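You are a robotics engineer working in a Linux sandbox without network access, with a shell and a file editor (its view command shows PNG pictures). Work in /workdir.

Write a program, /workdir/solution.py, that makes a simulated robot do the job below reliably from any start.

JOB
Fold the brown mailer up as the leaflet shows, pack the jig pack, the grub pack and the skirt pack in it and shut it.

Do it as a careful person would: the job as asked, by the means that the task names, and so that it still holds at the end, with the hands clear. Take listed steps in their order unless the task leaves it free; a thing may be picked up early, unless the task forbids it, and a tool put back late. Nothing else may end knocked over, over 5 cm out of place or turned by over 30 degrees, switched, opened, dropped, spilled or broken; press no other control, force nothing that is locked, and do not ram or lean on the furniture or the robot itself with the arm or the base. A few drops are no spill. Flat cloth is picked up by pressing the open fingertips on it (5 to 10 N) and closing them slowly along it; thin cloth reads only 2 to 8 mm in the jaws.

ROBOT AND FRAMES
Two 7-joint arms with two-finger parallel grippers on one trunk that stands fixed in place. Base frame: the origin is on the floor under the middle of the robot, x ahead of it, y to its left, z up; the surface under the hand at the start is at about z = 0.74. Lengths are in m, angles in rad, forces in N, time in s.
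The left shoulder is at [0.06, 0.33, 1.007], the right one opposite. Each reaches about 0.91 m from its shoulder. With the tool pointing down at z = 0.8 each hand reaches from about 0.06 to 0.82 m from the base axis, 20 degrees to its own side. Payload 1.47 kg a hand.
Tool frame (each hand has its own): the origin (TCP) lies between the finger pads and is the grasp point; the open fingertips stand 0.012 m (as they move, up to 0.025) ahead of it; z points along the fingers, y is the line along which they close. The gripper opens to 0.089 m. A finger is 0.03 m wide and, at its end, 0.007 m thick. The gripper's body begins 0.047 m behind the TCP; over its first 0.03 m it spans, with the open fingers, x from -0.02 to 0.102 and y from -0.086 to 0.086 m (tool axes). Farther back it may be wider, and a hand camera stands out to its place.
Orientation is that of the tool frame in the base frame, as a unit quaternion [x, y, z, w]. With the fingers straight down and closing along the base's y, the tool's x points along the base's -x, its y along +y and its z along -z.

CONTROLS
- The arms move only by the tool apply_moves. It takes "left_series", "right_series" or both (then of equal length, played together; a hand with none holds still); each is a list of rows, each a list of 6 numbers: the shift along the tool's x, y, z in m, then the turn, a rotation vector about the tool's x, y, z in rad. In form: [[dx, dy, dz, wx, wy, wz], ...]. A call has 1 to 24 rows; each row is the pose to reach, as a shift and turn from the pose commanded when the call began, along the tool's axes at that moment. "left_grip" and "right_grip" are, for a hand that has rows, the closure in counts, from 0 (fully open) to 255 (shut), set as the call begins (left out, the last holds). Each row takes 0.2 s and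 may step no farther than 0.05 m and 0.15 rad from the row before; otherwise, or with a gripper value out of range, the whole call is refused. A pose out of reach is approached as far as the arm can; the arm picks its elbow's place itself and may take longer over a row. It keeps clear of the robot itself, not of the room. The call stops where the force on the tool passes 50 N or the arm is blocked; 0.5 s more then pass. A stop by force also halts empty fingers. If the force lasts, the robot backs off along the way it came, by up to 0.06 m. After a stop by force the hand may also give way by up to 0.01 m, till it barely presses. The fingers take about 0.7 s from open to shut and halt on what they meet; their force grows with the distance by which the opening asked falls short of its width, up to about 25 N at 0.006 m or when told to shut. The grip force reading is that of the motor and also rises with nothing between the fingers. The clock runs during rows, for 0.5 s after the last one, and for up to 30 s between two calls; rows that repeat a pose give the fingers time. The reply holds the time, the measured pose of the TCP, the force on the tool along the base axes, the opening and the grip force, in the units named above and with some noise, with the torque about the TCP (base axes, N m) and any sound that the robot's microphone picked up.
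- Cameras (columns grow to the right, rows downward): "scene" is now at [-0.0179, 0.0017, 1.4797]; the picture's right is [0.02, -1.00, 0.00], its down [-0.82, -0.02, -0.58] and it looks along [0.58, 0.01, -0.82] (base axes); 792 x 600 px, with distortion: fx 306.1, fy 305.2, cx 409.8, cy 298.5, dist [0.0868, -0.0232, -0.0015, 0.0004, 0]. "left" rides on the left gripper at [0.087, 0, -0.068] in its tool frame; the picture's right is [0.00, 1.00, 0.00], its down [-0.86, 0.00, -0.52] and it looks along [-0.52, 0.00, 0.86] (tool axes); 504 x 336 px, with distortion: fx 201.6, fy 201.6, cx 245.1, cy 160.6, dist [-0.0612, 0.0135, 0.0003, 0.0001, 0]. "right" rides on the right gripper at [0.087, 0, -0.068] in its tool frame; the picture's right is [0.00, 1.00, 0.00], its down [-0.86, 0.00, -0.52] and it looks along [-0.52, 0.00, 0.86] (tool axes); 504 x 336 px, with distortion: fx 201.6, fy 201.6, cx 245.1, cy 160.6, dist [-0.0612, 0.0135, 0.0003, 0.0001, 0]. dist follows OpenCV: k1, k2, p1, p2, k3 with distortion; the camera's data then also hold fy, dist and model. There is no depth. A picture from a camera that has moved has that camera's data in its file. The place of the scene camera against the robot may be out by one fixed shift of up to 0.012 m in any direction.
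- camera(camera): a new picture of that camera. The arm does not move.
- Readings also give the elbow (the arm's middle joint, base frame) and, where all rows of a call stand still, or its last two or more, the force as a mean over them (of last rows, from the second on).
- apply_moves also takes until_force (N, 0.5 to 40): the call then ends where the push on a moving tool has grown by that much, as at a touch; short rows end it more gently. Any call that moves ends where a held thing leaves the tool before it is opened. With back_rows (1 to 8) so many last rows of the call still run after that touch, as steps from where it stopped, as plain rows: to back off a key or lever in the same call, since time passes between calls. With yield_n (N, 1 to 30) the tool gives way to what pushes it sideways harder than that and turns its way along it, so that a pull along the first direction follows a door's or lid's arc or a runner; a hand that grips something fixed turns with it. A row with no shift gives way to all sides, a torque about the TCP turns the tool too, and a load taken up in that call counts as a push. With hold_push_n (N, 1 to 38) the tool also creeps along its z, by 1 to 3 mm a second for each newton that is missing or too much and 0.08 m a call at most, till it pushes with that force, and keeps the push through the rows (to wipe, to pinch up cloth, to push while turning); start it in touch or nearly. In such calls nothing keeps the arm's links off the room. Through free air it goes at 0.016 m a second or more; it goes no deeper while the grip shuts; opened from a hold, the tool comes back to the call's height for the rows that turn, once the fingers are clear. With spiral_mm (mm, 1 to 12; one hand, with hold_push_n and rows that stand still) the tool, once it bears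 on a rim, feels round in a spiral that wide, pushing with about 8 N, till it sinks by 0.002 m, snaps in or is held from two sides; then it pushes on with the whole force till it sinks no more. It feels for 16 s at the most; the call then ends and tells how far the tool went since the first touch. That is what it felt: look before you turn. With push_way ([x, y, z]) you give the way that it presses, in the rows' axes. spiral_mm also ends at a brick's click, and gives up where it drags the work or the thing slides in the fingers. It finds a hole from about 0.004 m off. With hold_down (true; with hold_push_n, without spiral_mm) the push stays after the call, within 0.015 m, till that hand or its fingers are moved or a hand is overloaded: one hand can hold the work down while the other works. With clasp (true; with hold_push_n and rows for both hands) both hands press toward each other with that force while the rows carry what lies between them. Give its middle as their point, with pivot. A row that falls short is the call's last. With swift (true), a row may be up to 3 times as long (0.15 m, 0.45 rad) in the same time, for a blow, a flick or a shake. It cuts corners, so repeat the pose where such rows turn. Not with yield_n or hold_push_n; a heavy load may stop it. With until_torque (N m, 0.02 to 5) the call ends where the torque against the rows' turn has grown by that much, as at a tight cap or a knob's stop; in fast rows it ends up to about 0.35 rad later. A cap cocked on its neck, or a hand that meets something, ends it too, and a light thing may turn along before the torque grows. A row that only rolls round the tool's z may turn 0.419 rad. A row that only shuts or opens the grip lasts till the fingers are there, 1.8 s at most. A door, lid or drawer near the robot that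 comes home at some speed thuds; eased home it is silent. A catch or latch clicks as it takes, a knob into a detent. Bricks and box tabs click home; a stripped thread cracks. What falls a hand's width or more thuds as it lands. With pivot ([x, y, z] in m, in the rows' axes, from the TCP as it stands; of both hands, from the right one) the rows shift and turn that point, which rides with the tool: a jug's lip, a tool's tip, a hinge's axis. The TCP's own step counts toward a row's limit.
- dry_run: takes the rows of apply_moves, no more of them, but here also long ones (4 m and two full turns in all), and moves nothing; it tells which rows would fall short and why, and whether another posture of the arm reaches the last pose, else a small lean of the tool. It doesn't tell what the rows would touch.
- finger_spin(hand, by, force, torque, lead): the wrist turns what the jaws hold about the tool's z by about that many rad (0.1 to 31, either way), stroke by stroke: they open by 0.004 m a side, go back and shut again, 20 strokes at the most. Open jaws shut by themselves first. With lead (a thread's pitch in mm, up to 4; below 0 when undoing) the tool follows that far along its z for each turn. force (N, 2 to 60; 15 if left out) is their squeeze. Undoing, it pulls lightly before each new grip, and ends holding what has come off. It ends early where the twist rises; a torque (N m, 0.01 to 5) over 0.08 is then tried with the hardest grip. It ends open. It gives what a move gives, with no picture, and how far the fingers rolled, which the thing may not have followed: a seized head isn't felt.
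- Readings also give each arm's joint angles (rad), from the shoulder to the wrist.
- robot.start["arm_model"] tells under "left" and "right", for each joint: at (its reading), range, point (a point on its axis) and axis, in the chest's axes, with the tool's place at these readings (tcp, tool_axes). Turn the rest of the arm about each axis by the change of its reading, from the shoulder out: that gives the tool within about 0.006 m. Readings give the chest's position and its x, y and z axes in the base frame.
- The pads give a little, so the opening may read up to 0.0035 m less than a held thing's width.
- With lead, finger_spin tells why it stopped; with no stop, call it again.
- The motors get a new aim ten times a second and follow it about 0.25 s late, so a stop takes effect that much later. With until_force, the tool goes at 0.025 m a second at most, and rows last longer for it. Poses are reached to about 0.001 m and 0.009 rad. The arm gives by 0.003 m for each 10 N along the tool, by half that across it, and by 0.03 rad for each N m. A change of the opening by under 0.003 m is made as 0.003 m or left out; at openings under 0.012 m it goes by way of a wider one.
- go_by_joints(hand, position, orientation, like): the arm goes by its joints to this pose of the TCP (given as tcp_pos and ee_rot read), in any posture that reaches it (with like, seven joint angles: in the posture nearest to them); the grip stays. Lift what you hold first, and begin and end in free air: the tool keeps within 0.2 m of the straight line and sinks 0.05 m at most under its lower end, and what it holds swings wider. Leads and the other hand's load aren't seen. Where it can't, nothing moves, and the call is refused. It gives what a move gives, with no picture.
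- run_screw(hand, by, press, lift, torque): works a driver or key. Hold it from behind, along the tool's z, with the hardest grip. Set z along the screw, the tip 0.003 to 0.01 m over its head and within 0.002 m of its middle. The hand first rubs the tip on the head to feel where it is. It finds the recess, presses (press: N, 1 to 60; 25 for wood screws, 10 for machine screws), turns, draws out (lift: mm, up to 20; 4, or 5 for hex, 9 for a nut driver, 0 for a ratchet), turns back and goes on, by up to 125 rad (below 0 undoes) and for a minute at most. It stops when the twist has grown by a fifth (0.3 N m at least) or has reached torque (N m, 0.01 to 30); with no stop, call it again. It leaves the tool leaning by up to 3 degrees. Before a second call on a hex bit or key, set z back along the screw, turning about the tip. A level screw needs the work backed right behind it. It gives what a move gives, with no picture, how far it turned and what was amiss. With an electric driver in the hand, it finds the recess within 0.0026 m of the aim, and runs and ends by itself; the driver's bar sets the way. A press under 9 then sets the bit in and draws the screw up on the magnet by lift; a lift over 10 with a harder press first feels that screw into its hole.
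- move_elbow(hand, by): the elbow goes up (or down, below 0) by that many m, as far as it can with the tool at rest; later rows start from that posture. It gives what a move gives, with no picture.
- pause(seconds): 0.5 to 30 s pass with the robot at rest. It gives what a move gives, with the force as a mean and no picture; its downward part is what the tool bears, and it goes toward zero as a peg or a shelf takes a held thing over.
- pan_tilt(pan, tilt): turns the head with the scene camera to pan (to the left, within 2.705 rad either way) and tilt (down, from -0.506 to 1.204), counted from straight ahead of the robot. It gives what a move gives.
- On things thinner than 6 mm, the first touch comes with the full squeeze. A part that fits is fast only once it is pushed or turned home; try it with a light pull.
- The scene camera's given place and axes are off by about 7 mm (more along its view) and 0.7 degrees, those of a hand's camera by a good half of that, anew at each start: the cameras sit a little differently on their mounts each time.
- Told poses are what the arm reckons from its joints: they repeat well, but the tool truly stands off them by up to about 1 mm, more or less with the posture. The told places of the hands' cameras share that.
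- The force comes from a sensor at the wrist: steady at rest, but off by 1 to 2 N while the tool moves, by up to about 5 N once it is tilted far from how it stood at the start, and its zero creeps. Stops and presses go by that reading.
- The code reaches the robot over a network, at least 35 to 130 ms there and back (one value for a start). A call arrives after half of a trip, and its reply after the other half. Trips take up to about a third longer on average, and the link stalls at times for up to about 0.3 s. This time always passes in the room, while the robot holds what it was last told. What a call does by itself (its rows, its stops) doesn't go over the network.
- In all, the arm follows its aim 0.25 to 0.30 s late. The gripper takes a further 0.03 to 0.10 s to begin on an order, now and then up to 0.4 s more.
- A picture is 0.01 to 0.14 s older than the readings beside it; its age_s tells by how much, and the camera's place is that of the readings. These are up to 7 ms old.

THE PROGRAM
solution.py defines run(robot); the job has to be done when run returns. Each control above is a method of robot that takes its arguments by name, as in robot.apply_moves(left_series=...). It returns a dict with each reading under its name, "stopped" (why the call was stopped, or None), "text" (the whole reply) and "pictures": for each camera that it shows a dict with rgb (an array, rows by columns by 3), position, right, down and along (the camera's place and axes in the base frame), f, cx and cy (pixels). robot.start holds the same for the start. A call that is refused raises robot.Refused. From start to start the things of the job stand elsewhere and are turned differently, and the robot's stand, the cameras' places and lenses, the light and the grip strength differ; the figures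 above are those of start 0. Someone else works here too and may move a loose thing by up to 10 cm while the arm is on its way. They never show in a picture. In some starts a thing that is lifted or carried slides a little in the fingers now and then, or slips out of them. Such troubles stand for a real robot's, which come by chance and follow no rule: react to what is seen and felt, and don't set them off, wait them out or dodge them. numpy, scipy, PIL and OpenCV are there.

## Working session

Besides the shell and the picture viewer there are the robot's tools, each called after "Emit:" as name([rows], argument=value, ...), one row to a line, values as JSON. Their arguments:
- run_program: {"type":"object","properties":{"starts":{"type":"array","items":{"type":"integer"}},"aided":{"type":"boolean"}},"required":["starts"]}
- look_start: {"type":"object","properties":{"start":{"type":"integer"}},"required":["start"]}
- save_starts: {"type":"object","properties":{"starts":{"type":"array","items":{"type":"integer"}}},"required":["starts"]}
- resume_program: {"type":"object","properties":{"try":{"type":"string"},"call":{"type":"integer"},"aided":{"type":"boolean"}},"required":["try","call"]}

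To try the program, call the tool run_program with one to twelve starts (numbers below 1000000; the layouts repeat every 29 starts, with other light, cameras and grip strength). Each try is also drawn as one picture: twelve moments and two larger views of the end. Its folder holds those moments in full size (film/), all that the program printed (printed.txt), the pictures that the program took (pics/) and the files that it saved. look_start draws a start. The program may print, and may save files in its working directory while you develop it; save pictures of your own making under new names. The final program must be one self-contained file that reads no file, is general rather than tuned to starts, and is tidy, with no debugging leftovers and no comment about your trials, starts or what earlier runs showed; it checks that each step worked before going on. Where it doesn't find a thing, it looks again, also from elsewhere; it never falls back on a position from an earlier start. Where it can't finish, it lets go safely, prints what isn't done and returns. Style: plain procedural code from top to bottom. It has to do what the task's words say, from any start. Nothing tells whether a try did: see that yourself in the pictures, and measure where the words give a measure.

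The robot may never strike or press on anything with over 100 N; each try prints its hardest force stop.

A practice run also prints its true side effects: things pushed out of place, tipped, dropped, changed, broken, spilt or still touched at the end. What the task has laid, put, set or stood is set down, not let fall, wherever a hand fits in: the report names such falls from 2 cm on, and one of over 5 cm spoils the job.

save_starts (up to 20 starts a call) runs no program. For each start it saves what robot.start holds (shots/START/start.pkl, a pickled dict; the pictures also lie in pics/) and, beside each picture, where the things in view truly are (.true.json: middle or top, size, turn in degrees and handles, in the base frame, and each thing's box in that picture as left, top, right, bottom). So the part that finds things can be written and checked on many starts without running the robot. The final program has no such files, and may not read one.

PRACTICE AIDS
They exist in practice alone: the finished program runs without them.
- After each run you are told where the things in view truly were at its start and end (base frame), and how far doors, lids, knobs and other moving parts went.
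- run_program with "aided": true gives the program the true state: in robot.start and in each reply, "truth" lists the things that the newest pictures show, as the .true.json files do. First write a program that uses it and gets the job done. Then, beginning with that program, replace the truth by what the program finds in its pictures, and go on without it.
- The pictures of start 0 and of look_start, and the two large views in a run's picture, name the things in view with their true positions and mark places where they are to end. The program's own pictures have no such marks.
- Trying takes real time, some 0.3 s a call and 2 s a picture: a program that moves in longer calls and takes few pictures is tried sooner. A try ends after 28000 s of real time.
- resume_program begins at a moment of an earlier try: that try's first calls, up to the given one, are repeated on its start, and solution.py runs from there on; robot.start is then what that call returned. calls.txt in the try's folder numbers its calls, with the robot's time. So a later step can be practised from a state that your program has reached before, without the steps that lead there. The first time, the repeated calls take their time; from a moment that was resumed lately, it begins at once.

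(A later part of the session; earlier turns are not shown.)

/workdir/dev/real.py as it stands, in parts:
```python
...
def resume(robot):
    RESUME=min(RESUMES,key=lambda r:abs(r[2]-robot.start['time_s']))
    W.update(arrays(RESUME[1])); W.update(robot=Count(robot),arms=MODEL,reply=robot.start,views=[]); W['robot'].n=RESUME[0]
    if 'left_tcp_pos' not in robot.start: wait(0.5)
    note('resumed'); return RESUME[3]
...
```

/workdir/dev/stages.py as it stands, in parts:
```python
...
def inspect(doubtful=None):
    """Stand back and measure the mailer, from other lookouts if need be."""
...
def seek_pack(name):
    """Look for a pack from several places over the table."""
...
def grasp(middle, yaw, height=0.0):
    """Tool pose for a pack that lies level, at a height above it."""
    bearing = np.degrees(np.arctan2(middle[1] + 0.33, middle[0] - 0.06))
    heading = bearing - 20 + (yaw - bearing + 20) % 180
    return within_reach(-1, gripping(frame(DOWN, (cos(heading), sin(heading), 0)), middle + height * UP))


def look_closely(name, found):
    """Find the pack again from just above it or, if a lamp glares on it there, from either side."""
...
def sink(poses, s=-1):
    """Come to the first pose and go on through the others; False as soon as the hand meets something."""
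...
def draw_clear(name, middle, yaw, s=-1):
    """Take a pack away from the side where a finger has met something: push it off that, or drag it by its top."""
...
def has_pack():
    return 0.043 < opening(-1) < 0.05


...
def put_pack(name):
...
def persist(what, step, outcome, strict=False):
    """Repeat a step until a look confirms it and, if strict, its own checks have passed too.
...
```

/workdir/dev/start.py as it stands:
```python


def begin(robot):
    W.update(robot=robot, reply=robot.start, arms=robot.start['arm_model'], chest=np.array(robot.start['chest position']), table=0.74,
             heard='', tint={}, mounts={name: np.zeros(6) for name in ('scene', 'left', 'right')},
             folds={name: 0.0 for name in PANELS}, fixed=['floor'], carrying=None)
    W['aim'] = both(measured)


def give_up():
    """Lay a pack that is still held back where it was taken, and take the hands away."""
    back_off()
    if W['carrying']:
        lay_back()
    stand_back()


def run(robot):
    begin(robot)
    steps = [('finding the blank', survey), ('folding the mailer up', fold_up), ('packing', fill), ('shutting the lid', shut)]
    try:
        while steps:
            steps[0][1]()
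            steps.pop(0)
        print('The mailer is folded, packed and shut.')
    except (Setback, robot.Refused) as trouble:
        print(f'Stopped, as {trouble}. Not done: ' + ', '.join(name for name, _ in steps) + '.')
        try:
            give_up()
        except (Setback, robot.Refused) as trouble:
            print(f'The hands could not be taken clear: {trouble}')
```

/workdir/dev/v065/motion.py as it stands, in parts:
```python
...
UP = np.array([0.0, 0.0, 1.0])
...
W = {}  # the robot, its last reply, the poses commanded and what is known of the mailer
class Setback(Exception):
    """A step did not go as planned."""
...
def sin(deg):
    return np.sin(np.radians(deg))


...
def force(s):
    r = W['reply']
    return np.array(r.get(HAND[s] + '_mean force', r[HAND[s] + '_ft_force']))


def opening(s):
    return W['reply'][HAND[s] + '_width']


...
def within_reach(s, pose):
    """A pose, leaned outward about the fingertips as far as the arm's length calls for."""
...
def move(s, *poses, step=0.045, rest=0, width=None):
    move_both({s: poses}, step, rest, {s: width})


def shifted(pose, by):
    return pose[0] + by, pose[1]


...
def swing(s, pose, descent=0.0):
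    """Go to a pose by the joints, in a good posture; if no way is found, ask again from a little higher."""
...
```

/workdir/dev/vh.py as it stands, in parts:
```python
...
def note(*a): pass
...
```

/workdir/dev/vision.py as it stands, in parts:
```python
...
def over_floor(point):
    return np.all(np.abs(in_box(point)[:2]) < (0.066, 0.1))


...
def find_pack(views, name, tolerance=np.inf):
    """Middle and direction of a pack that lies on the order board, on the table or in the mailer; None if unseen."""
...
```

```bash
cd /workdir/dev; cat build.sh; cat main.py; echo ------; cat real.py; echo ------; cat /tmp/r.sh; cat /tmp/t.py; echo -----; grep -n "def pick_pack" -B45 -A28 stages.py
```

```text
#!/bin/bash
# build.sh [run call]...
cd /workdir/dev; (cat motion.py; echo; echo; cat vision.py; echo; echo; cat stages.py start.py real.py main.py; echo "RESUMES=[]"
while [ -n "$1" ]; do echo "RESUMES.append(($2,$(grep "^$2 " ../runs/$1/state.txt | tail -1 | cut -d' ' -f2-),$(awk -v c=$2 '$1==c{print $2}' ../runs/$1/calls.txt),'$1:$2'))"; shift 2; done) > ../solution.py; python -m py_compile ../solution.py
LAYOUTS={14: [0.602, 0.224, 0.585, -0.261], 15: [0.461, 0.234, 0.477, -0.237], 16: [0.526, 0.17, 0.523, -0.251], 17: [0.54, 0.187, 0.583, -0.227], 18: [0.481, 0.194, 0.45, -0.246], 19: [0.508, 0.182, 0.569, -0.25], 20: [0.542, 0.263, 0.597, -0.245], 21: [0.526, 0.12, 0.603, -0.288], 22: [0.509, 0.239, 0.616, -0.241], 23: [0.499, 0.157, 0.577, -0.223], 24: [0.548, 0.26, 0.67, -0.213], 25: [0.476, 0.12, 0.506, -0.313], 26: [0.452, 0.214, 0.402, -0.243], 27: [0.536, 0.184, 0.46, -0.232], 28: [0.502, 0.177, 0.574, -0.198], 0: [0.48, 0.195, 0.521, -0.237], 1: [0.476, 0.17, 0.446, -0.264], 2: [0.571, 0.018, 0.523, -0.327], 3: [0.526, 0.17, 0.611, -0.248], 4: [0.512, 0.138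, 0.579, -0.283], 5: [0.426, 0.17, 0.527, -0.241], 6: [0.476, 0.12, 0.423, -0.315], 7: [0.526, 0.17, 0.602, -0.248], 8: [0.526, 0.17, 0.486, -0.261], 9: [0.573, 0.24, 0.694, -0.255], 10: [0.426, 0.17, 0.467, -0.203], 11: [0.459, 0.086, 0.397, -0.241], 12: [0.526, 0.17, 0.572, -0.259], 13: [0.476, 0.12, 0.453, -0.294]}

PLAN={24:{'jig':('in',-0.022,0.026,0,0.153)},25:{'grub':('in',-0.022,-0.026,0,0.153)},26:{'skirt':('in',-0.022,0,0,0.153)},27:{'jig':('off',0.025),'grub':('off',-0.02)},
      28:{'jig':('in',-0.02,-0.05,-15,0.15)},0:{'grub':('in',-0.018,-0.08,-20,0.155)},14:{'skirt':('tilt',)},2:{'jig':('in',-0.01,0.03,0,0.13),'skirt':('in',-0.01,0.0,0,0.13)}}
def main(robot):
    global pick_pack,look_closely
    T={x['name']:x for x in robot.start['truth']}
    key=np.array(T['brown mailer']['centre'][:2]+T['grub pack']['centre'][:2]) if 'grub pack' in T else np.array(T['brown mailer']['centre'][:2])
    plan=PLAN.get(min(LAYOUTS,key=lambda k:np.abs(key-LAYOUTS[k][:len(key)]).sum()),{}); say('plan',plan)
    old=pick_pack; oldlook=look_closely
    def look_(name,found):
        f=oldlook(name,found)
        if f and plan.get(name,'x')[0]=='off':
            d=plan.pop(name)[1]; note('INJECT off',d); f=(f[0]+d*np.array([cos(f[1]),sin(f[1]),0]),f[1]); found[0][:]=f[0]
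        return f
    look_closely=look_
    def pick(name):
        got=old(name)
        if not got or name not in plan or not has_pack(): return got
        kind=plan.pop(name); p,R=W['carrying']; note('INJECT',kind)
        b=TRUE['order board']; c=np.array(b['centre'])
        nb=np.array(TRUE[{'jig':'grub','grub':'skirt','skirt':'grub'}[name]+' pack']['centre']); to=unit((nb-p)*(1,1,0))
        if kind[0]=='adj': move(-1,(p+0.027*to+0.03*UP,R))
        if kind[0]=='top': move(-1,(p+0.06*to+0.04*UP,turn(UP,15)@R))
        if kind[0]=='tilt':
            out=unit((p-c)*(1,1,0)); move(-1,(p+0.048*out+0.02*UP,R))
        if kind[0]=='far':
            g=np.array([0.06+0.68*cos(10),-0.33+0.68*sin(10),0.75]); swing(-1,grasp(g,kind[1],0.14),0.14); move(-1,grasp(g,kind[1],0.012))
        if kind[0]=='wall':
            swing(-1,beside()); move(-1,gripping(frame(DOWN,way(1,(-1,0.3,0))),spot(1,(0,-0.16,0.13))))
        if kind[0]=='in':
            swing(-1,beside()); R=frame(DOWN,way(1,(-cos(kind[3]),-sin(kind[3]),0)))
            move(-1,gripping(R,spot(1,(kind[1],kind[2],0.15))),gripping(R,spot(1,(kind[1],kind[2],kind[4]))))
        shift(-1,0,width=0.054,rest=3); shift(-1,0.1*UP); shift(-1,0,width=0.04,rest=2)
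        if kind[0] in('in','wall'): move(-1,beside())
        return True
    pick_pack=pick
    whole(Count(robot))
------

np.set_printoptions(precision=4,suppress=True,linewidth=220)
import time
LOG=open('log.txt','w'); T0=time.time()
def say(*a):
    LOG.write(' '.join(str(x) for x in a)+'\n'); LOG.flush()
QUIET={'hold'}
STATE=open('state.txt','w'); JOINTS=open('joints.txt','w')
def plain(x):
    if isinstance(x,np.ndarray): return ('ARR',x.tolist())
    if isinstance(x,dict): return {k:plain(v) for k,v in x.items()}
    if isinstance(x,(list,tuple)): return type(x)(plain(v) for v in x)
    return x.item() if isinstance(x,np.generic) else x
def arrays(x):
    if isinstance(x,tuple) and len(x)==2 and isinstance(x[0],str) and x[0]=='ARR': return np.array(x[1])
    if isinstance(x,dict): return {k:arrays(v) for k,v in x.items()}
    if isinstance(x,(list,tuple)): return type(x)(arrays(v) for v in x)
    return x
def resume(robot):
    RESUME=min(RESUMES,key=lambda r:abs(r[2]-robot.start['time_s']))
    W.update(arrays(RESUME[1])); W.update(robot=Count(robot),arms=MODEL,reply=robot.start,views=[]); W['robot'].n=RESUME[0]
    if 'left_tcp_pos' not in robot.start: wait(0.5)
    note('resumed'); return RESUME[3]
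LAST={}; TRUE={}; FRESH=set()
def short(n): return ''.join(w[0] for w in n.split()).upper() if n not in('lid',) else 'lid'
class Enough(Exception): pass
def note(tag,*a):
    if tag in QUIET: return
    ch=[]
    for n,x in TRUE.items():
        if 'now' in x and abs(x['now']-LAST.get(n,0))>0.9: ch.append('%s=%.0f'%(short(n),x['now'])); LAST[n]=x['now']
        if n=='brown mailer' or n.endswith('pack') or n=='order board':
            pose=(round(x['centre'][0],3),round(x['centre'][1],3),round(x['centre'][2],3),round(x['yaw']+90*(n=='brown mailer')),x['tilt'])
            if n.endswith('pack') and 'brown mailer' in TRUE:
                b=TRUE['brown mailer']; d=turn(UP,-b['yaw']-90)@(np.array(x['centre'])-[*b['centre'][:2],0.74])
                if abs(d[0])<0.08 and abs(d[1])<0.12:
                    pose=(*np.round(d,3).tolist(),round((x['yaw']-b['yaw'])%180-90),x['tilt'])
                    if n in LAST and np.all(np.abs(np.array(pose)-LAST[n])<(0.003,0.003,0.002,3,3)): continue
            if pose!=LAST.get(n): ch.append(n[:3]+str(pose).replace(' ','')); LAST[n]=pose
    STATE.write('%d %r\n'%(W['robot'].n,plain({k:v for k,v in W.items() if k not in('robot','reply','arms','views')}))); STATE.flush()
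    for h in('left','right'):
        e=np.round(W['reply'].get(h+'_elbow',LAST.get(h,np.zeros(3))),2)
        if np.abs(e-LAST.get(h,0)).max()>0.12: ch.append('elbow%s%s'%(h[0].upper(),e)); LAST[h]=e
    say('%5.1f'%W['reply']['time_s'],'#%d'%W['robot'].n,tag,*[np.round(x,1) if isinstance(x,np.ndarray) and np.abs(x).max()>0.9 else np.round(x,4) if isinstance(x,float) else x for x in a],' '.join(ch))
    if tag=='NOT DONE':
        LAST['fails',a[0]]=LAST.get(('fails',a[0]),0)+1
        if LAST['fails',a[0]]>=TRIES: raise Enough
    if tag=='DONE' and (a[0]==UNTIL or W['reply']['time_s']>LIMIT): raise Enough
NAMES={'front':'front wall','back':'back wall','lid':'lid','flap':'tuck flap'}
for h_ in('left','right'): NAMES.update({h_+' front ear':h_+' front ear',h_+' back ear':h_+' back ear',h_+' wing':h_+' lid wing',h_+' wall':h_+' outer wall',h_+' top':h_+' wall top',h_+' inner':h_+' inner wall'})
def seen():
    if 'brown mailer' not in TRUE: return note('seen',W['box'].round(3).tolist(),' '.join('%s %.0f'%(short(v),W['folds'][k]) for k,v in NAMES.items() if abs(W['folds'][k])>6))
    b=TRUE['brown mailer']; e=W['box']-[b['centre'][0],b['centre'][1],b['yaw']+90]
    note('seen',np.round(e*[1000,1000,1],1).tolist(),' '.join('%s %.0f/%.0f'%(short(v),W['folds'][k],TRUE[v]['now']) for k,v in NAMES.items() if v in FRESH and abs(W['folds'][k]-TRUE[v]['now'])>4))
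class Count:
    def __init__(s,r): s.r=r; s.n=0; s.start=r.start; s.Refused=r.Refused; s.last=None
    def __getattr__(s,k):
        def f(**kw):
            s.n+=1
            try: r=getattr(s.r,k)(**kw)
            except s.Refused as e: s.n-=1; say('   REFUSED',k,str(e)[:300]); raise
            if k!='camera' or s.last!='camera': FRESH.clear()
            s.last=k
            if 'left_joint angles' in r: JOINTS.write('%d %s %s\n'%(s.n,k,' '.join('%.3f'%x for h in('left','right') for x in [*r[h+'_joint angles'],*r[h+'_elbow'],*r[h+'_tcp_pos']]))); JOINTS.flush()
            if 'right_elbow' in r and r['right_elbow'][1]<-0.335 and s.n>1: say('   ELBOW #%d'%s.n,r['right_elbow'])
            for x in r.get('truth',[]): n=x['name'].replace('brown mailer ',''); TRUE[n]=x; FRESH.add(n)
            for key,v in r.items():
                if key.split('_',1)[-1] not in('tcp_pos','ee_rot','ft_force','ft_torque','width','grasp_force','joint angles','elbow','mean force') and key not in('taken','text','pictures','truth','time_s','chest position','chest axes','head pan, tilt') and v and 'joints allow' not in key and 'stop' not in key[:4] and k!='dry_run': say('   NOTE #%d'%s.n,key,':',str(v)[:200])
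            return r
        return f
def err(s):
    p,R=measured(s); p0,R0=W['aim'][s]
    return 'err %s %.1f'%(np.round((p-p0)*1000,1),np.degrees(np.linalg.norm(rotvec(R@R0.T))))
def nn(s,*a): note(*a, force(s), err(s), opening(s))
def snap(*cams):
    for c in cams: W['robot'].camera(camera=c)
TRIES=5; UNTIL=None; LIMIT=1800
whole=run
def run(robot):
    try: main(robot)
    except Setback as e: note('SETBACK',e,force(1),force(-1))
    except Enough: pass
    say('real %.0f s'%(time.time()-T0))
MODEL={'left': {'at': [1.32121, -0.36774, -0.78714, 2.13454, -0.26861, 1.2816, -2.49792], 'range': [[-3.05433, 3.05433], [-2.02458, 2.05949], [-3.05433, 3.05433], [-0.05236, 3.15905], [-3.05433, 3.05433], [-1.65806, 3.10669], [-3.05433, 3.05433]], 'point': [[0.06, 0.33, 0.0], [0.06, 0.33, 0.0], [0.034, 0.4321, 0.2734], [0.0786, 0.4077, 0.2867], [0.37, 0.2135, 0.2611], [0.37, 0.2135, 0.2611], [0.4307, 0.1676, 0.1642]], 'axis': [[0.0, 0.0, -1.0], [0.969, 0.247, 0.0], [0.0888, -0.3484, -0.9331], [0.5207, 0.8149, -0.2547], [-0.7652, 0.5778, 0.2841], [0.6025, 0.7981, -0.0001], [-0.0008, 0.0008, 1.0]], 'slides': [False, False, False, False, False, False, False], 'tcp': [0.4308, 0.1675, 0.0144], 'tool_axes': [[-1.0, 0.003, -0.0008], [0.003, 1.0, -0.0008], [0.0008, -0.0008, -1.0]]}, 'right': {'at': [0.64455, -0.18378, -0.39078, 2.09527, -0.07435, 1.21772, -2.85588], 'range': [[-3.05433, 3.05433], [-2.02458, 2.05949], [-3.05433, 3.05433], [-0.05236, 3.15905], [-3.05433, 3.05433], [-1.65806, 3.10669], [-3.05433, 3.05433]], 'point': [[0.06, -0.33, 0.0], [0.06, -0.33, 0.0], [0.0172, -0.3622, 0.2881], [0.0674, -0.3495, 0.2969], [0.403, -0.257, 0.251], [0.403, -0.257, 0.251], [0.4759, -0.2356, 0.1539]], 'axis': [[0.0, 0.0, 1.0], [-0.6008, 0.7994, 0.0], [-0.1461, -0.1098, 0.9832], [-0.2561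, 0.9641, 0.0696], [0.9003, 0.2641, -0.346], [-0.2816, 0.9595, -0.0001], [-0.0001, -0.0002, -1.0]], 'slides': [False, False, False, False, False, False, False], 'tcp': [0.4759, -0.2356, 0.0041], 'tool_axes': [[-1.0, 0.0002, 0.0001], [0.0002, 1.0, -0.0001], [-0.0001, -0.0002, -1.0]]}}
------
cd /workdir/dev; PYTHONPATH=$PYTHONPATH:. python "${1:-/tmp/t.py}" "${@:2}"
from h import *
import mujoco
from scipy.spatial.transform import Rotation as Rot
def put(r,n,p,yaw):
    a=r.m.joint(n).qposadr[0]; r.d.qpos[a:a+3]=p; r.d.qpos[a+3:a+7]=np.roll(Rot.from_euler('z',yaw,degrees=True).as_quat(),1); mujoco.mj_forward(r.m,r.d); r.wait(1)
def T(r,n): return [x for x in r.truth() if x['name'].startswith(n)][0]
for case in sys.argv[1:]:
    name='grub' if case[0]=='g' else 'jig'
    r=start('0_pack_the_%s_pack'%name); print('=====',case)
    g=T(r,'grub'); c=np.array(g['centre']); y=g['yaw']; ac=np.array([-sin(y),cos(y),0]); al=np.array([cos(y),sin(y),0])
    if case=='adj': put(r,'jig',c-0.049*ac+0.01*al,y+2)
    if case=='top': put(r,'jig',c-0.015*ac+0.02*UP,y+20)
    if case=='edge': put(r,'jig',c+0.088*al-0.01*UP,y+90)
    if case=='tilt': put(r,'jig',c+0.068*al+0.004*UP,y+85)
    if case=='tilt2': put(r,'jig',c-0.128*ac+0.002*UP,y)
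    if case=='tilt3': put(r,'jig',c-0.138*ac+0.002*UP,y+10)
    if case=='tilt4': put(r,'jig',c-0.153*ac+0.002*UP,y)
    if case=='far': put(r,'jig',(0.8,-0.2,0.75),80)
    if case=='far2': put(r,'jig',(0.8,-0.2,0.75),10)
    if case=='front': put(r,'jig',spot(1,(-0.012,-0.03,0.02)),-35)
    if case=='side': put(r,'jig',spot(1,(0.0,-0.072,0.02)),0)
    if case=='cross': put(r,'jig',spot(1,(-0.04,-0.03,0.02)),88)
    if case=='back': put(r,'jig',spot(1,(0.04,-0.03,0.02)),92)
    if case=='gtop': put(r,'grub',spot(1,(0.0,0.04,0.04)),-20)
    if case=='gmid': put(r,'grub',spot(1,(0.0,-0.02,0.04)),-30)
    if case=='frontl': put(r,'jig',spot(1,(-0.016,0.03,0.012)),0)
    if case=='frontr': put(r,'jig',spot(1,(-0.016,-0.03,0.012)),0)
    if case[:3]=='off':
        old=look_closely; once=[1]
        def look_closely_(n,f):
            f=old(n,f)
            if once: once.pop(); j=T(r,'jig'); put(r,'jig',np.array(j['centre'])+float(case[3:])*al,j['yaw'])
            return f
        pick_pack.__globals__['look_closely']=look_closely_
    inspect(); print(T(r,'jig'))
    try: [persist('pack',lambda: put_pack(n),{},strict=True) for n in list(SLOTS)[list(SLOTS).index(name):None if case in('frontl','frontr','front','side','cross','back','gtop','gmid') else 1]]
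    except Setback as e: print(e)
    print([(x['name'][:3],in_box(x['centre']).round(3).tolist(),x['yaw'],x['tilt']) for x in r.truth()[:5]])
-----
737-    hover, views = grasp(*found, 0.14), []
738-    if np.linalg.norm(in_box(found[0])) < 0.3:
739-        swing(-1, shifted(hover, 0.14 * UP))
740-    for side in (0, 1, -1):
741-        swing(-1, within_reach(-1, shifted(hover, 0.09 * side * hover[1][:, 1] + 0.14 * abs(side) * UP)), 0.0 if side else 0.14)
742-        views += snapshots(('right',))
743-        note('pack seen', find_pack(views, name))
744-        if find_pack(views, name, 0.009):
745-            break
746-    return find_pack(views, name)
747-
748-
749-def sink(poses, s=-1):
750-    """Come to the first pose and go on through the others; False as soon as the hand meets something."""
751-    move(s, poses[0], step=0.03, rest=2)
752-    zero = force(s)
753-    for pose in poses[1:]:
754-        move(s, pose, step=0.012, rest=2)
755-        note('sink', force(s) - zero)
756-        if (force(s) - zero)[2] > 6:
757-            return False
758-    return True
759-
760-
761-def draw_clear(name, middle, yaw, s=-1):
762-    """Take a pack away from the side where a finger has met something: push it off that, or drag it by its top."""
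763-    blocked = np.array(W['reply']['right_ft_torque'])
764-    move(s, W['aim'][s], width=0.066, rest=2)
765-    move(s, grasp(middle, yaw, 0.009), rest=2)
766-    across = np.array([-sin(yaw), cos(yaw), 0])
767-    away = across * np.copysign(1, across @ np.cross(blocked - W['reply']['right_ft_torque'], UP))
768-    note('draw clear', blocked - W['reply']['right_ft_torque'], away)
769-    shift(s, 0.05 * away, step=0.006, rest=2)
770-    note('pushed off', force(s))
771-    move(s, grasp(middle + 0.04 * away, yaw, 0.06))
772-    found = look_closely(name, (middle, yaw))
773-    if found and np.linalg.norm(found[0] - middle) < 0.01:
774-        zero = press_on({s: grasp(middle, yaw, 0.026)}, 3.0, 0.05)
775-        for _ in range(5):
776-            bear_down([s], 3.0, zero)
777-            shift(s, 0.008 * away, rest=2)
778-        note('dragged', force(s))
779-        shift(s, 0.02 * UP, step=0.005)
780-
781-
782:def pick_pack(name, s=-1):
783-    """Pick a pack up across its width; False if it is not to be seen outside the mailer."""
784-    found = find_pack(W['views'], name) or seek_pack(name)
785-    for _ in range(4):
786-        if found is None or over_floor(found[0]):
787-            return False
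788-        before, found = found, look_closely(name, found)
789-        if found and np.linalg.norm(found[0] - before[0]) < 0.02 and abs(sin(found[1] - before[1])) < 0.2:
790-            break
791-        found = found or seek_pack(name)
792-    else:
793-        raise Setback(f'the {name} pack does not stay in one place')
794-    pose, hover = grasp(*found), grasp(*found, 0.14)
795-    if np.linalg.norm(hover[0] - W['aim'][s][0]) > 0.03:
796-        swing(s, hover, 0.14)
797-    move(s, hover, width=0.066)
798-    if sink([shifted(pose, height * UP) for height in (0.035, 0.02, 0.005, 0)]):
799-        move(s, pose, width=0.04, rest=3)
800-    note('pack gripped', opening(s), force(s))
801-    if not has_pack():
802-        draw_clear(name, *found)
803-        raise Setback(f'the fingers did not get round the {name} pack')
804-    W['carrying'] = pose
805-    move(s, shifted(pose, 0.04 * UP), hover, step=0.03)
806-    return True
807-
808-
809-def has_pack():
810-    return 0.043 < opening(-1) < 0.05
```

```bash
cd /workdir; ls runs/066_start101; sed -n 418,452p runs/066_start101/calls.txt | cut -c1-200; cat runs/066_start101/printed.txt | head -20
```

```text
calls.txt
film
film.png
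joints.txt
log.txt
pics
printed.txt
solution.py
state.txt
418 632.9 s apply_moves
419 634.1 s apply_moves
420 635.9 s apply_moves
421 637.7 s apply_moves
422 639.6 s apply_moves
423 642.0 s apply_moves
424 643.4 s apply_moves
425 644.7 s apply_moves
426 646.7 s go_by_joints
427 647.9 s apply_moves
428 649.3 s apply_moves
429 655.1 s apply_moves
430 656.3 s apply_moves
431 657.1 s go_by_joints
432 660.0 s go_by_joints
433 661.1 s pause
434 661.1 s camera
435 661.2 s camera
436 661.3 s camera
437 666.1 s go_by_joints
438 667.4 s pause
439 667.4 s camera
440 668.9 s apply_moves
441 670.6 s apply_moves
442 672.0 s apply_moves
443 673.4 s apply_moves
444 674.6 s apply_moves
445 676.2 s apply_moves
446 677.7 s apply_moves
447 678.9 s apply_moves
448 681.7 s apply_moves
449 682.7 s apply_moves
450 683.9 s go_by_joints
451 685.0 s pause
452 685.0 s camera
Trying again to pack the skirt pack: no pack is between the fingers
Trying again to pack the skirt pack: the fingers did not get round the skirt pack
Trying again to pack the skirt pack: the fingers did not get round the skirt pack
Trying again to pack the skirt pack: the fingers did not get round the skirt pack
Trying again to pack the skirt pack: the fingers did not get round the skirt pack
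```

```bash
cd /workdir/dev; mkdir -p v066; cp motion.py vision.py stages.py start.py v066/; cp main.py main_inject.py
python - <<'E'
s=open('stages.py').read()
a=s.index('def pick_pack(name, s=-1):'); b=s.index('def has_pack():')
new='''def same_place(one, other):
    return bool(one and other) and np.linalg.norm(one[0] - other[0]) < 0.02 and abs(sin(one[1] - other[1])) < 0.2


def pick_pack(name, s=-1):
    """Pick a pack up across its width; False if it is not to be seen outside the mailer.

    Where the fingers have closed on nothing and the pack is still there, it is taken to lie lower, on the table.
    """
    found, missed = find_pack(W['views'], name) or seek_pack(name), None
    for _ in range(7):
        if found is None or over_floor(found[0]):
            return False
        before, found = found, look_closely(name, found)
        if not same_place(found, before):
            found = found or seek_pack(name)
            continue
        lower = same_place(found, missed)
        middle, yaw = np.r_[found[0][:2], W['table'] + 0.008 if lower else found[0][2]], found[1]
        pose, hover = grasp(middle, yaw), grasp(middle, yaw, 0.14)
        if np.linalg.norm(hover[0] - W['aim'][s][0]) > 0.03:
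            swing(s, hover, 0.14)
        move(s, hover, width=0.066)
        free = sink([shifted(pose, height * UP) for height in (0.035, 0.02, 0.005, 0)])
        if free:
            move(s, pose, width=0.04, rest=3)
        note('pack gripped', opening(s), force(s), lower)
        if has_pack():
            W['carrying'] = pose
            move(s, shifted(pose, 0.04 * UP), hover, step=0.03)
            return True
        if free and not lower:
            missed = found
        else:
            draw_clear(name, middle, yaw)
        move(s, within_reach(s, shifted(W['aim'][s], 0.05 * UP)), hover, width=0.088)
    raise Setback(f'the fingers did not get round the {name} pack')


'''
s=s[:a]+new+s[b:]
open('stages.py','w').write(s)
E
cat > main.py <<'E'
def main(robot):
    resume(robot)
    inspect()
    persist('pack the skirt pack', lambda: put_pack('skirt'), {}, strict=True)
    note('packed')
E
./build.sh 066_start101 436 && tail -c 600 ../solution.py
(/tmp/r.sh /tmp/t.py adj top edge tilt > /tmp/o1.txt 2>&1 &) ; /tmp/r.sh /tmp/t.py tilt2 tilt3 tilt4 far > /tmp/o2.txt 2>&1; sleep 20; grep -hE "=====|gripped|TROUBLE|Trying|draw clear|dragged|^\[\(|Error|could not" /tmp/o1.txt /tmp/o2.txt | cut -c1-220
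```

```text
699274, -0.9563047559630353, -0.05733880875398548], [-0.9377339637686738, -0.2923717047227367, 0.18754679275373476], [-0.196116135138184, 0.0, -0.9805806756909201]]))}, 'box': ('ARR', [0.45910197528778734, 0.14898191350157838, -0.08245018189298522]), 'edge': 0.34661018510239816, 'held': (('ARR', [0.5360469062995495, -0.06638947375223961, 0.7713194709024666]), ('ARR', [[0.27667874031749523, -0.9534033577101866, -0.12029510448586749], [-0.8743376708873041, -0.30169858718088444, 0.38014681342926265], [-0.39872611141445, -1.3877787807814457e-17, -0.9170700562532349]]))},661.3,'066_start101:436'))
===== adj
492.3 draw clear [ 0.4 -0.1  0. ] [-0.6 -0.8  0. ]  || grub|R tip 6N
519.3 dragged [0.8 1.  3.3]  || jig|R tip 1N
536.5 pack gripped 0.0456 [ 0.01 -0.01  0.09] False  || jig|R tip 6N
[('bro', [0.002, -0.0, 0.002], -90.5, 0.0), ('jig', [0.006, 0.058, 0.011], -0.8, 0.0), ('gru', [-0.002, -0.414, 0.02], -42.0, 0.0), ('ski', [0.051, -0.354, 0.02], -42.0, 0.0), ('ord', [-0.002, -0.414, 0.006], -42.0, 0.0)
===== top
501.1 draw clear [ 0.4 -0.   0. ] [-0.4 -0.9  0. ]  || grub|R tip 6N
524.6 draw clear [ 0.4 -0.1  0. ] [-0.5 -0.9  0. ]  || grub|R tip 4N
551.6 dragged [0.6 1.1 3.3]  || jig|R tip 1N
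568.8 pack gripped 0.0456 [ 0.02 -0.01  0.06] False  || jig|R tip 6N
[('bro', [0.002, -0.0, 0.002], -90.5, 0.0), ('jig', [0.006, 0.058, 0.011], -0.8, 0.0), ('gru', [-0.002, -0.414, 0.02], -42.0, 0.0), ('ski', [0.051, -0.354, 0.02], -42.0, 0.0), ('ord', [-0.002, -0.414, 0.006], -42.0, 0.0)
===== edge
491.3 pack gripped 0.04 [ 0.4 -0.2  2. ] False  || grub|R rib 8N
503.6 draw clear [ 0.197  0.149 -0.007] [ 0.7 -0.7 -0. ]  || grub|R rib 8N
522.8 draw clear [ 0.216  0.091 -0.011] [ 0.7 -0.7 -0. ]  || grub|R tip 11N
542.0 draw clear [ 0.25   0.081 -0.014] [ 0.6 -0.8 -0. ]  || grub|R tip 9N
569.0 dragged [-0.8  1.   3.3]  || jig|R tip 1N IK:right elbow-0.33
586.2 pack gripped 0.0456 [ 0.04 -0.03  0.07] False  || jig|R tip 6N
[('bro', [0.002, -0.0, 0.002], -90.5, 0.0), ('jig', [0.006, 0.057, 0.011], 179.3, 0.0), ('gru', [0.032, -0.433, 0.02], -53.7, 0.0), ('ski', [0.05, -0.353, 0.02], -41.9, 0.0), ('ord', [-0.003, -0.413, 0.006], -41.9, 0.0)]
===== tilt
492.3 draw clear [ 0.3  0.2 -0. ] [ 0.8 -0.6 -0. ]  || grub|R tip 6N
527.7 dragged [0. 0. 0.]  || jig|R tip 3N
542.8 draw clear [ 0.3  0.2 -0. ] [ 0.8 -0.6 -0. ]  || grub|R tip 10N
578.2 dragged [-0.9  0.8  3.1]  || jig|R tip 3N
595.4 pack gripped 0.0456 [ 0.   -0.    0.07] False  || jig|R tip 6N
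[('bro', [0.002, -0.0, 0.002], -90.5, 0.0), ('jig', [0.006, 0.057, 0.011], 179.2, 0.0), ('gru', [-0.004, -0.411, 0.02], -44.2, 0.0), ('ski', [0.051, -0.354, 0.02], -42.0, 0.0), ('ord', [-0.002, -0.414, 0.006], -42.0, 0.0
===== tilt2
491.3 pack gripped 0.0405 [0.4 0.6 2.5] False  || jig|R tip 13N
503.8 pack gripped 0.0463 [ 3.   3.7 11.8] True  || board|R tip 19N, jig|R tip 16N
Trying again to pack: no pack is between the fingers
508.2 TROUBLE no pack is between the fingers  || board|R tip 6N, jig|R tip 16N
Trying again to pack: the fingers did not get round the jig pack
613.0 TROUBLE the fingers did not get round the jig pack  || 
Trying again to pack: the fingers did not get round the jig pack
715.2 TROUBLE the fingers did not get round the jig pack  || 
Trying again to pack: the fingers did not get round the jig pack
817.4 TROUBLE the fingers did not get round the jig pack  || 
Trying again to pack: the fingers did not get round the jig pack
919.6 TROUBLE the fingers did not get round the jig pack  || 
could not pack
[('bro', [0.002, -0.0, 0.002], -90.5, 0.0), ('jig', [-0.095, -0.525, 0.023], -36.9, 90.0), ('gru', [-0.006, -0.419, 0.02], -41.6, 0.0), ('ski', [0.046, -0.359, 0.02], -41.5, 0.0), ('ord', [-0.006, -0.419, 0.006], -41.7, 
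===== tilt3
491.3 pack gripped 0.0403 [0.2 0.  2.1] False  || jig|R tip 9N
503.8 pack gripped 0.0479 [ 2.4  3.9 11.4] True  || board|R tip 23N, jig|R tip 24N
[('bro', [0.003, -0.0, 0.002], -90.5, 0.0), ('jig', [0.007, 0.058, 0.011], -0.0, 0.0), ('gru', [-0.006, -0.418, 0.02], -41.3, 0.0), ('ski', [0.046, -0.358, 0.02], -41.2, 0.0), ('ord', [-0.006, -0.418, 0.006], -41.4, 0.0)
===== tilt4
503.8 pack gripped 0.0456 [ 3.1  3.6 11.9] True  || board|R tip 26N, jig|R tip 11N
[('bro', [0.003, -0.0, 0.002], -90.5, 0.0), ('jig', [0.013, 0.058, 0.011], -0.0, 0.0), ('gru', [-0.007, -0.419, 0.02], -41.4, 0.0), ('ski', [0.045, -0.358, 0.02], -41.4, 0.0), ('ord', [-0.007, -0.418, 0.006], -41.5, 0.0)
===== far
494.4 pack gripped 0.0471 [-0.2  0.   1.5] False  || jig|R tip 20N
[('bro', [0.003, -0.0, 0.002], -90.5, 0.0), ('jig', [0.007, 0.057, 0.011], 179.1, 0.0), ('gru', [-0.002, -0.414, 0.02], -42.0, 0.0), ('ski', [0.051, -0.354, 0.02], -42.0, 0.0), ('ord', [-0.002, -0.414, 0.006], -42.0, 0.0
```

```bash
cd /workdir/dev; grep -E "sink" /tmp/o2.txt | head -12 | cut -c1-150
python - <<'E'
s=open('stages.py').read()
s=s.replace("free = sink([shifted(pose, height * UP) for height in (0.035, 0.02, 0.005, 0)])","free = sink([shifted(pose, height * UP) for height in (0.035, 0.02, 0.005, 0, -0.003)])")
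open('stages.py','w').write(s)
E
./build.sh 066_start101 436
(/tmp/r.sh /tmp/t.py adj top edge tilt > /tmp/o1.txt 2>&1 &) ; /tmp/r.sh /tmp/t.py tilt2 tilt3 tilt4 far far2 > /tmp/o2.txt 2>&1; sleep 20; grep -hE "=====|gripped|TROUBLE|Trying|draw clear|dragged|^\[\(|Error|could not" /tmp/o1.txt /tmp/o2.txt | cut -c1-220
```

```text
502.4 sink [-0.2 -0.3  5.3]  || board|R tip 4N
502.4 sink [-0.1 -0.3  5.3]  || board|R tip 4N
515.2 sink [ 0. -0.  0.]  || jig|R tip 20N
516.6 sink [0. 0. 0.]  || jig|R tip 18N
517.8 sink [0.5 0.1 2.7]  || jig|R tip 17N
488.7 sink [0. 0. 0.]  ||  IK:right j4
499.8 sink [0. 0. 0.]  ||  IK:right j4
501.2 sink [0. 0. 0.]  ||  IK:right j4
502.4 sink [-0.2 -0.3  5.3]  || board|R tip 4N
515.2 sink [0. 0. 0.]  || jig|R tip 5N
516.6 sink [0. 0. 0.]  || jig|R tip 5N
517.8 sink [-0.1 -1.3  8. ]  || jig|R tip 6N
===== adj
492.3 draw clear [ 0.4 -0.1  0. ] [-0.6 -0.8  0. ]  || grub|R tip 6N
519.3 dragged [0.8 1.  3.3]  || jig|R tip 1N
537.7 pack gripped 0.0456 [ 0.   0.  -0.2] False  || jig|R tip 7N
[('bro', [0.002, -0.0, 0.002], -90.5, 0.0), ('jig', [0.006, 0.057, 0.011], -1.2, 0.0), ('gru', [-0.002, -0.414, 0.02], -42.0, 0.0), ('ski', [0.051, -0.354, 0.02], -42.0, 0.0), ('ord', [-0.002, -0.414, 0.006], -42.0, 0.0)
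===== top
501.1 draw clear [ 0.4 -0.   0. ] [-0.4 -0.9  0. ]  || grub|R tip 6N
524.6 draw clear [ 0.4 -0.1  0. ] [-0.5 -0.9  0. ]  || grub|R tip 4N
551.6 dragged [0.6 1.1 3.3]  || jig|R tip 1N
570.0 pack gripped 0.0456 [ 0.   0.  -0.2] False  || jig|R tip 6N
[('bro', [0.002, -0.0, 0.002], -90.5, 0.0), ('jig', [0.006, 0.057, 0.011], -1.2, 0.0), ('gru', [-0.002, -0.414, 0.02], -42.0, 0.0), ('ski', [0.051, -0.354, 0.02], -42.0, 0.0), ('ord', [-0.002, -0.414, 0.006], -42.0, 0.0)
===== edge
492.5 pack gripped 0.0402 [-0.4  0.5  4.4] False  || grub|R rib 10N
504.8 draw clear [0.124 0.093 0.005] [ 0.7 -0.7 -0. ]  || grub|R tip 1N, grub|R rib 8N
524.0 draw clear [ 0.217  0.09  -0.01 ] [ 0.7 -0.7 -0. ]  || grub|R tip 12N
543.4 draw clear [0.144 0.234 0.007] [ 0.6 -0.8 -0. ]  || grub|R tip 9N
570.4 dragged [-0.7  1.1  3.3]  || jig|R tip 1N IK:right elbow-0.33
588.8 pack gripped 0.0456 [ 0.  -0.  -0.2] False  || jig|R tip 6N
[('bro', [0.002, -0.0, 0.002], -90.5, 0.0), ('jig', [0.006, 0.057, 0.011], 178.9, 0.0), ('gru', [0.034, -0.432, 0.02], -55.7, 0.0), ('ski', [0.05, -0.353, 0.02], -42.1, 0.0), ('ord', [-0.003, -0.413, 0.006], -42.0, 0.0)]
===== tilt
492.3 draw clear [ 0.3  0.2 -0. ] [ 0.8 -0.6 -0. ]  || grub|R tip 6N
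527.7 dragged [0. 0. 0.]  || jig|R tip 3N
542.8 draw clear [ 0.3  0.2 -0. ] [ 0.8 -0.6 -0. ]  || grub|R tip 10N
578.2 dragged [-0.9  0.8  3.1]  || jig|R tip 3N
596.6 pack gripped 0.0456 [ 0.  -0.  -0.2] False  || jig|R tip 7N
[('bro', [0.002, -0.0, 0.002], -90.5, 0.0), ('jig', [0.006, 0.057, 0.011], 179.0, 0.0), ('gru', [-0.004, -0.411, 0.02], -44.2, 0.0), ('ski', [0.051, -0.354, 0.02], -42.0, 0.0), ('ord', [-0.002, -0.414, 0.006], -42.0, 0.0
===== tilt2
492.5 pack gripped 0.0406 [0.5 0.6 2.4] False  || jig|R tip 12N
507.2 draw clear [ 0.3 -0.1  0. ] [-0.7 -0.7  0. ]  || board|R tip 7N
528.8 draw clear [ 0.3 -0.1  0. ] [-0.7 -0.8  0. ]  || board|R tip 7N
550.4 draw clear [ 0.3 -0.1  0. ] [-0.6 -0.8  0. ]  || board|R tip 7N
572.0 draw clear [ 0.3 -0.1  0. ] [-0.6 -0.8  0. ]  || board|R tip 7N
593.6 draw clear [ 0.3 -0.1  0. ] [-0.6 -0.8  0. ]  || board|R tip 7N
615.2 draw clear [ 0.3 -0.1  0. ] [-0.6 -0.8  0. ]  || board|R tip 7N
Trying again to pack: the fingers did not get round the jig pack
623.5 TROUBLE the fingers did not get round the jig pack  || 
650.7 pack gripped 0.0455 [ 0.   0.  -0.2] False  || jig|R tip 9N
[('bro', [0.002, -0.0, 0.002], -90.5, 0.0), ('jig', [0.012, 0.058, 0.011], -0.4, 0.0), ('gru', [-0.002, -0.414, 0.02], -42.0, 0.0), ('ski', [0.051, -0.354, 0.02], -42.0, 0.0), ('ord', [-0.002, -0.414, 0.006], -42.0, 0.0)
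===== tilt3
492.5 pack gripped 0.0467 [ 0.   0.  -0.2] False  || jig|R tip 26N
[('bro', [0.003, -0.0, 0.002], -90.5, 0.0), ('jig', [0.008, 0.058, 0.011], -0.0, 0.0), ('gru', [-0.002, -0.414, 0.02], -42.0, 0.0), ('ski', [0.051, -0.354, 0.02], -42.0, 0.0), ('ord', [-0.002, -0.414, 0.006], -42.0, 0.0)
===== tilt4
492.5 pack gripped 0.0455 [ 0.   0.  -0.2] False  || jig|R tip 9N
[('bro', [0.003, -0.0, 0.002], -90.5, 0.0), ('jig', [0.012, 0.058, 0.011], -0.4, 0.0), ('gru', [-0.002, -0.414, 0.02], -42.0, 0.0), ('ski', [0.051, -0.354, 0.02], -42.0, 0.0), ('ord', [-0.002, -0.414, 0.006], -42.0, 0.0)
===== far
495.6 pack gripped 0.0471 [-0.4  0.   1.3] False  || jig|R tip 23N
[('bro', [0.003, -0.0, 0.002], -90.5, 0.0), ('jig', [0.007, 0.057, 0.011], 179.0, 0.0), ('gru', [-0.002, -0.414, 0.02], -42.0, 0.0), ('ski', [0.051, -0.354, 0.02], -42.0, 0.0), ('ord', [-0.002, -0.414, 0.006], -42.0, 0.0
===== far2
492.5 pack gripped 0.0456 [ 0.  -0.  -0.2] False  || jig|R tip 6N
[('bro', [0.003, -0.0, 0.002], -90.5, 0.0), ('jig', [0.008, 0.057, 0.011], 177.9, 0.0), ('gru', [-0.002, -0.414, 0.02], -42.0, 0.0), ('ski', [0.051, -0.354, 0.02], -42.0, 0.0), ('ord', [-0.002, -0.414, 0.006], -42.0, 0.0
```

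```bash
sed -n '/===== tilt2/,/===== tilt3/p' /tmp/o2.txt | cut -c1-230 | head -70
```

```text
===== tilt2
480.2 seen [-2.9, 0.2, -0.1] LWT 83/94 LIW 97/85 RWT 83/76 RIW 97/103  || 
{'name': 'jig pack', 'centre': [0.3587, -0.3599, 0.7563], 'yaw': -42.0, 'tilt': 22.8}
483.3 pack seen (array([ 0.3602, -0.3601,  0.76  ]), np.float64(138.3664659154017))  ||  IK:swing elbow-0.341
492.5 pack gripped 0.0406 [0.5 0.6 2.4] False  || jig|R tip 12N
503.6 sink [-0.2 -0.3  5.3]  || board|R tip 4N
504.8 sink [-0.4 -0.5 10.4]  || board|R tip 7N
507.2 draw clear [ 0.3 -0.1  0. ] [-0.7 -0.7  0. ]  || board|R tip 7N
510.0 pushed off [0. 0. 0.]  || jig|R tip 0N IK:right j4
514.1 pack seen (array([ 0.3453, -0.3696,  0.76  ]), np.float64(138.8140632688999))  ||  IK:right j4
525.2 sink [-0.2 -0.3  5.3]  || board|R tip 4N
526.4 sink [-0.4 -0.6 10.4]  || board|R tip 7N
528.8 draw clear [ 0.3 -0.1  0. ] [-0.7 -0.8  0. ]  || board|R tip 7N
531.6 pushed off [0. 0. 0.]  ||  IK:right j4
535.7 pack seen (array([ 0.3456, -0.3693,  0.76  ]), np.float64(138.81407400819143))  ||  IK:right j4
546.8 sink [-0.2 -0.3  5.3]  || board|R tip 4N
548.0 sink [-0.4 -0.6 10.4]  || board|R tip 7N
550.4 draw clear [ 0.3 -0.1  0. ] [-0.6 -0.8  0. ]  || board|R tip 7N
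553.2 pushed off [0. 0. 0.]  ||  IK:right j4
557.3 pack seen (array([ 0.345 , -0.3699,  0.76  ]), np.float64(138.8140764698718))  ||  IK:right j4
568.4 sink [-0.2 -0.3  5.3]  || board|R tip 4N
569.6 sink [-0.4 -0.6 10.4]  || board|R tip 7N
572.0 draw clear [ 0.3 -0.1  0. ] [-0.6 -0.8  0. ]  || board|R tip 7N
574.8 pushed off [0. 0. 0.]  ||  IK:right j4
578.9 pack seen (array([ 0.3449, -0.3698,  0.76  ]), np.float64(138.65221831303867))  ||  IK:right j4
590.0 sink [-0.2 -0.3  5.3]  || board|R tip 4N
591.2 sink [-0.4 -0.6 10.4]  || board|R tip 7N
593.6 draw clear [ 0.3 -0.1  0. ] [-0.6 -0.8  0. ]  || board|R tip 7N
596.4 pushed off [0. 0. 0.]  ||  IK:right j4
600.5 pack seen (array([ 0.3449, -0.3699,  0.76  ]), np.float64(138.8140593185584))  ||  IK:right j4
611.6 sink [-0.2 -0.3  5.3]  || board|R tip 4N
612.8 sink [-0.4 -0.6 10.4]  || board|R tip 7N
615.2 draw clear [ 0.3 -0.1  0. ] [-0.6 -0.8  0. ]  || board|R tip 7N
618.0 pushed off [0. 0. 0.]  ||  IK:right j4
622.1 pack seen (array([ 0.3448, -0.37  ,  0.76  ]), np.float64(138.8140583601284))  ||  IK:right j4
Trying again to pack: the fingers did not get round the jig pack
623.5 TROUBLE the fingers did not get round the jig pack  || 
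638.4 fit 661 418 0.003  ||  IK:right elbow-0.34 IK:swing elbow-0.336
638.4 seen [-2.3, 0.4, -0.1] FW 90/85 BW 90/85 lid -10/-0 TF 5/-0 LWT 83/94 LIW 97/86 RWT 83/76 RIW 97/103  || 
638.4 NOT DONE pack  || 
641.5 pack seen (array([ 0.3448, -0.3697,  0.76  ]), np.float64(139.23639434407687))  ||  IK:swing elbow-0.341
650.7 pack gripped 0.0455 [ 0.   0.  -0.2] False  || jig|R tip 9N
655.6 near end 0.03700000000000005  || jig|R tip 7N
657.8 pack over 0.0455 [-0.   0.  -0.2]  || jig|R tip 7N
658.3 unmoved [0. 0. 0.]  || jig|R tip 7N
662.1 sink [0. 0. 0.]  || jig|R tip 7N
663.5 sink [-0.03  0.02  0.09]  || jig|R tip 7N
664.7 sink [-0.3 -1.5 11.5]  || jig|R tip 7N
671.2 packs {'jig': (np.float32(0.191), np.float32(0.0)), 'grub': (np.float32(0.0), np.float32(0.0)), 'skirt': (np.float32(0.0), np.float32(0.0))}  || jig|R tip 4N
685.7 seen [-2.3, 0.2, 0.0] FW 90/85 BW 90/85 lid -10/-0 TF 5/-0 LWT 83/94 LIW 97/86 RWT 83/76 RIW 97/103  || 
685.7 DONE pack  || 
[('bro', [0.002, -0.0, 0.002], -90.5, 0.0), ('jig', [0.012, 0.058, 0.011], -0.4, 0.0), ('gru', [-0.002, -0.414, 0.02], -42.0, 0.0), ('ski', [0.051, -0.354, 0.02], -42.0, 0.0), ('ord', [-0.002, -0.414, 0.006], -42.0, 0.0)]
===== tilt3
```

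```bash
cd /workdir/dev
python - <<'E'
s=open('stages.py').read()
s=s.replace("if found and np.linalg.norm(found[0] - middle) < 0.01:","if found and np.linalg.norm((found[0] - middle)[:2]) < 0.01:")
open('stages.py','w').write(s)
E
./build.sh 066_start101 436
(/tmp/r.sh /tmp/t.py edge tilt > /tmp/o1.txt 2>&1 &) ; /tmp/r.sh /tmp/t.py tilt2 tilt3 tilt4 > /tmp/o2.txt 2>&1; sleep 20; grep -hE "=====|gripped|TROUBLE|Trying|draw clear|dragged|^\[\(|Error|could not" /tmp/o1.txt /tmp/o2.txt | cut -c1-220
```

```text
===== edge
492.5 pack gripped 0.0402 [-0.4  0.5  4.4] False  || grub|R rib 10N
504.8 draw clear [0.124 0.093 0.005] [ 0.7 -0.7 -0. ]  || grub|R tip 1N, grub|R rib 8N
531.8 dragged [-0.9  0.9  3.3]  || jig|R tip 1N
550.2 pack gripped 0.0456 [ 0.  -0.  -0.2] False  || jig|R tip 6N
[('bro', [0.002, -0.0, 0.002], -90.5, 0.0), ('jig', [0.006, 0.057, 0.011], 179.0, 0.0), ('gru', [0.023, -0.416, 0.02], -60.5, 0.0), ('ski', [0.051, -0.354, 0.02], -42.0, 0.0), ('ord', [-0.002, -0.414, 0.006], -42.0, 0.0)
===== tilt
492.3 draw clear [ 0.3  0.2 -0. ] [ 0.8 -0.6 -0. ]  || grub|R tip 6N
527.7 dragged [0. 0. 0.]  || jig|R tip 3N
542.8 draw clear [ 0.3  0.2 -0. ] [ 0.8 -0.6 -0. ]  || grub|R tip 10N
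578.2 dragged [-0.9  0.8  3.1]  || jig|R tip 3N
596.6 pack gripped 0.0456 [ 0.  -0.  -0.2] False  || jig|R tip 7N
[('bro', [0.002, -0.0, 0.002], -90.5, 0.0), ('jig', [0.006, 0.057, 0.011], 179.0, 0.0), ('gru', [-0.004, -0.411, 0.02], -44.2, 0.0), ('ski', [0.051, -0.354, 0.02], -42.0, 0.0), ('ord', [-0.002, -0.414, 0.006], -42.0, 0.0
===== tilt2
492.5 pack gripped 0.0406 [0.5 0.6 2.4] False  || jig|R tip 12N
507.2 draw clear [ 0.3 -0.1  0. ] [-0.7 -0.7  0. ]  || board|R tip 7N
528.8 draw clear [ 0.3 -0.1  0. ] [-0.7 -0.8  0. ]  || board|R tip 7N
555.8 dragged [0.8 0.9 3.3]  || jig|R tip 1N IK:right j4
574.2 pack gripped 0.0456 [ 0.   0.  -0.2] False  || jig|R tip 6N
[('bro', [0.002, -0.0, 0.002], -90.5, 0.0), ('jig', [0.006, 0.057, 0.011], -1.2, 0.0), ('gru', [-0.002, -0.414, 0.02], -42.0, 0.0), ('ski', [0.051, -0.354, 0.02], -42.0, 0.0), ('ord', [-0.002, -0.414, 0.006], -42.0, 0.0)
===== tilt3
492.5 pack gripped 0.0467 [ 0.   0.  -0.2] False  || jig|R tip 26N
[('bro', [0.003, -0.0, 0.002], -90.5, 0.0), ('jig', [0.008, 0.058, 0.011], -0.0, 0.0), ('gru', [-0.002, -0.414, 0.02], -42.0, 0.0), ('ski', [0.051, -0.354, 0.02], -42.0, 0.0), ('ord', [-0.002, -0.414, 0.006], -42.0, 0.0)
===== tilt4
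492.5 pack gripped 0.0455 [ 0.   0.  -0.2] False  || jig|R tip 9N
[('bro', [0.003, -0.0, 0.002], -90.5, 0.0), ('jig', [0.012, 0.058, 0.011], -0.4, 0.0), ('gru', [-0.002, -0.414, 0.02], -42.0, 0.0), ('ski', [0.051, -0.354, 0.02], -42.0, 0.0), ('ord', [-0.002, -0.414, 0.006], -42.0, 0.0)
```

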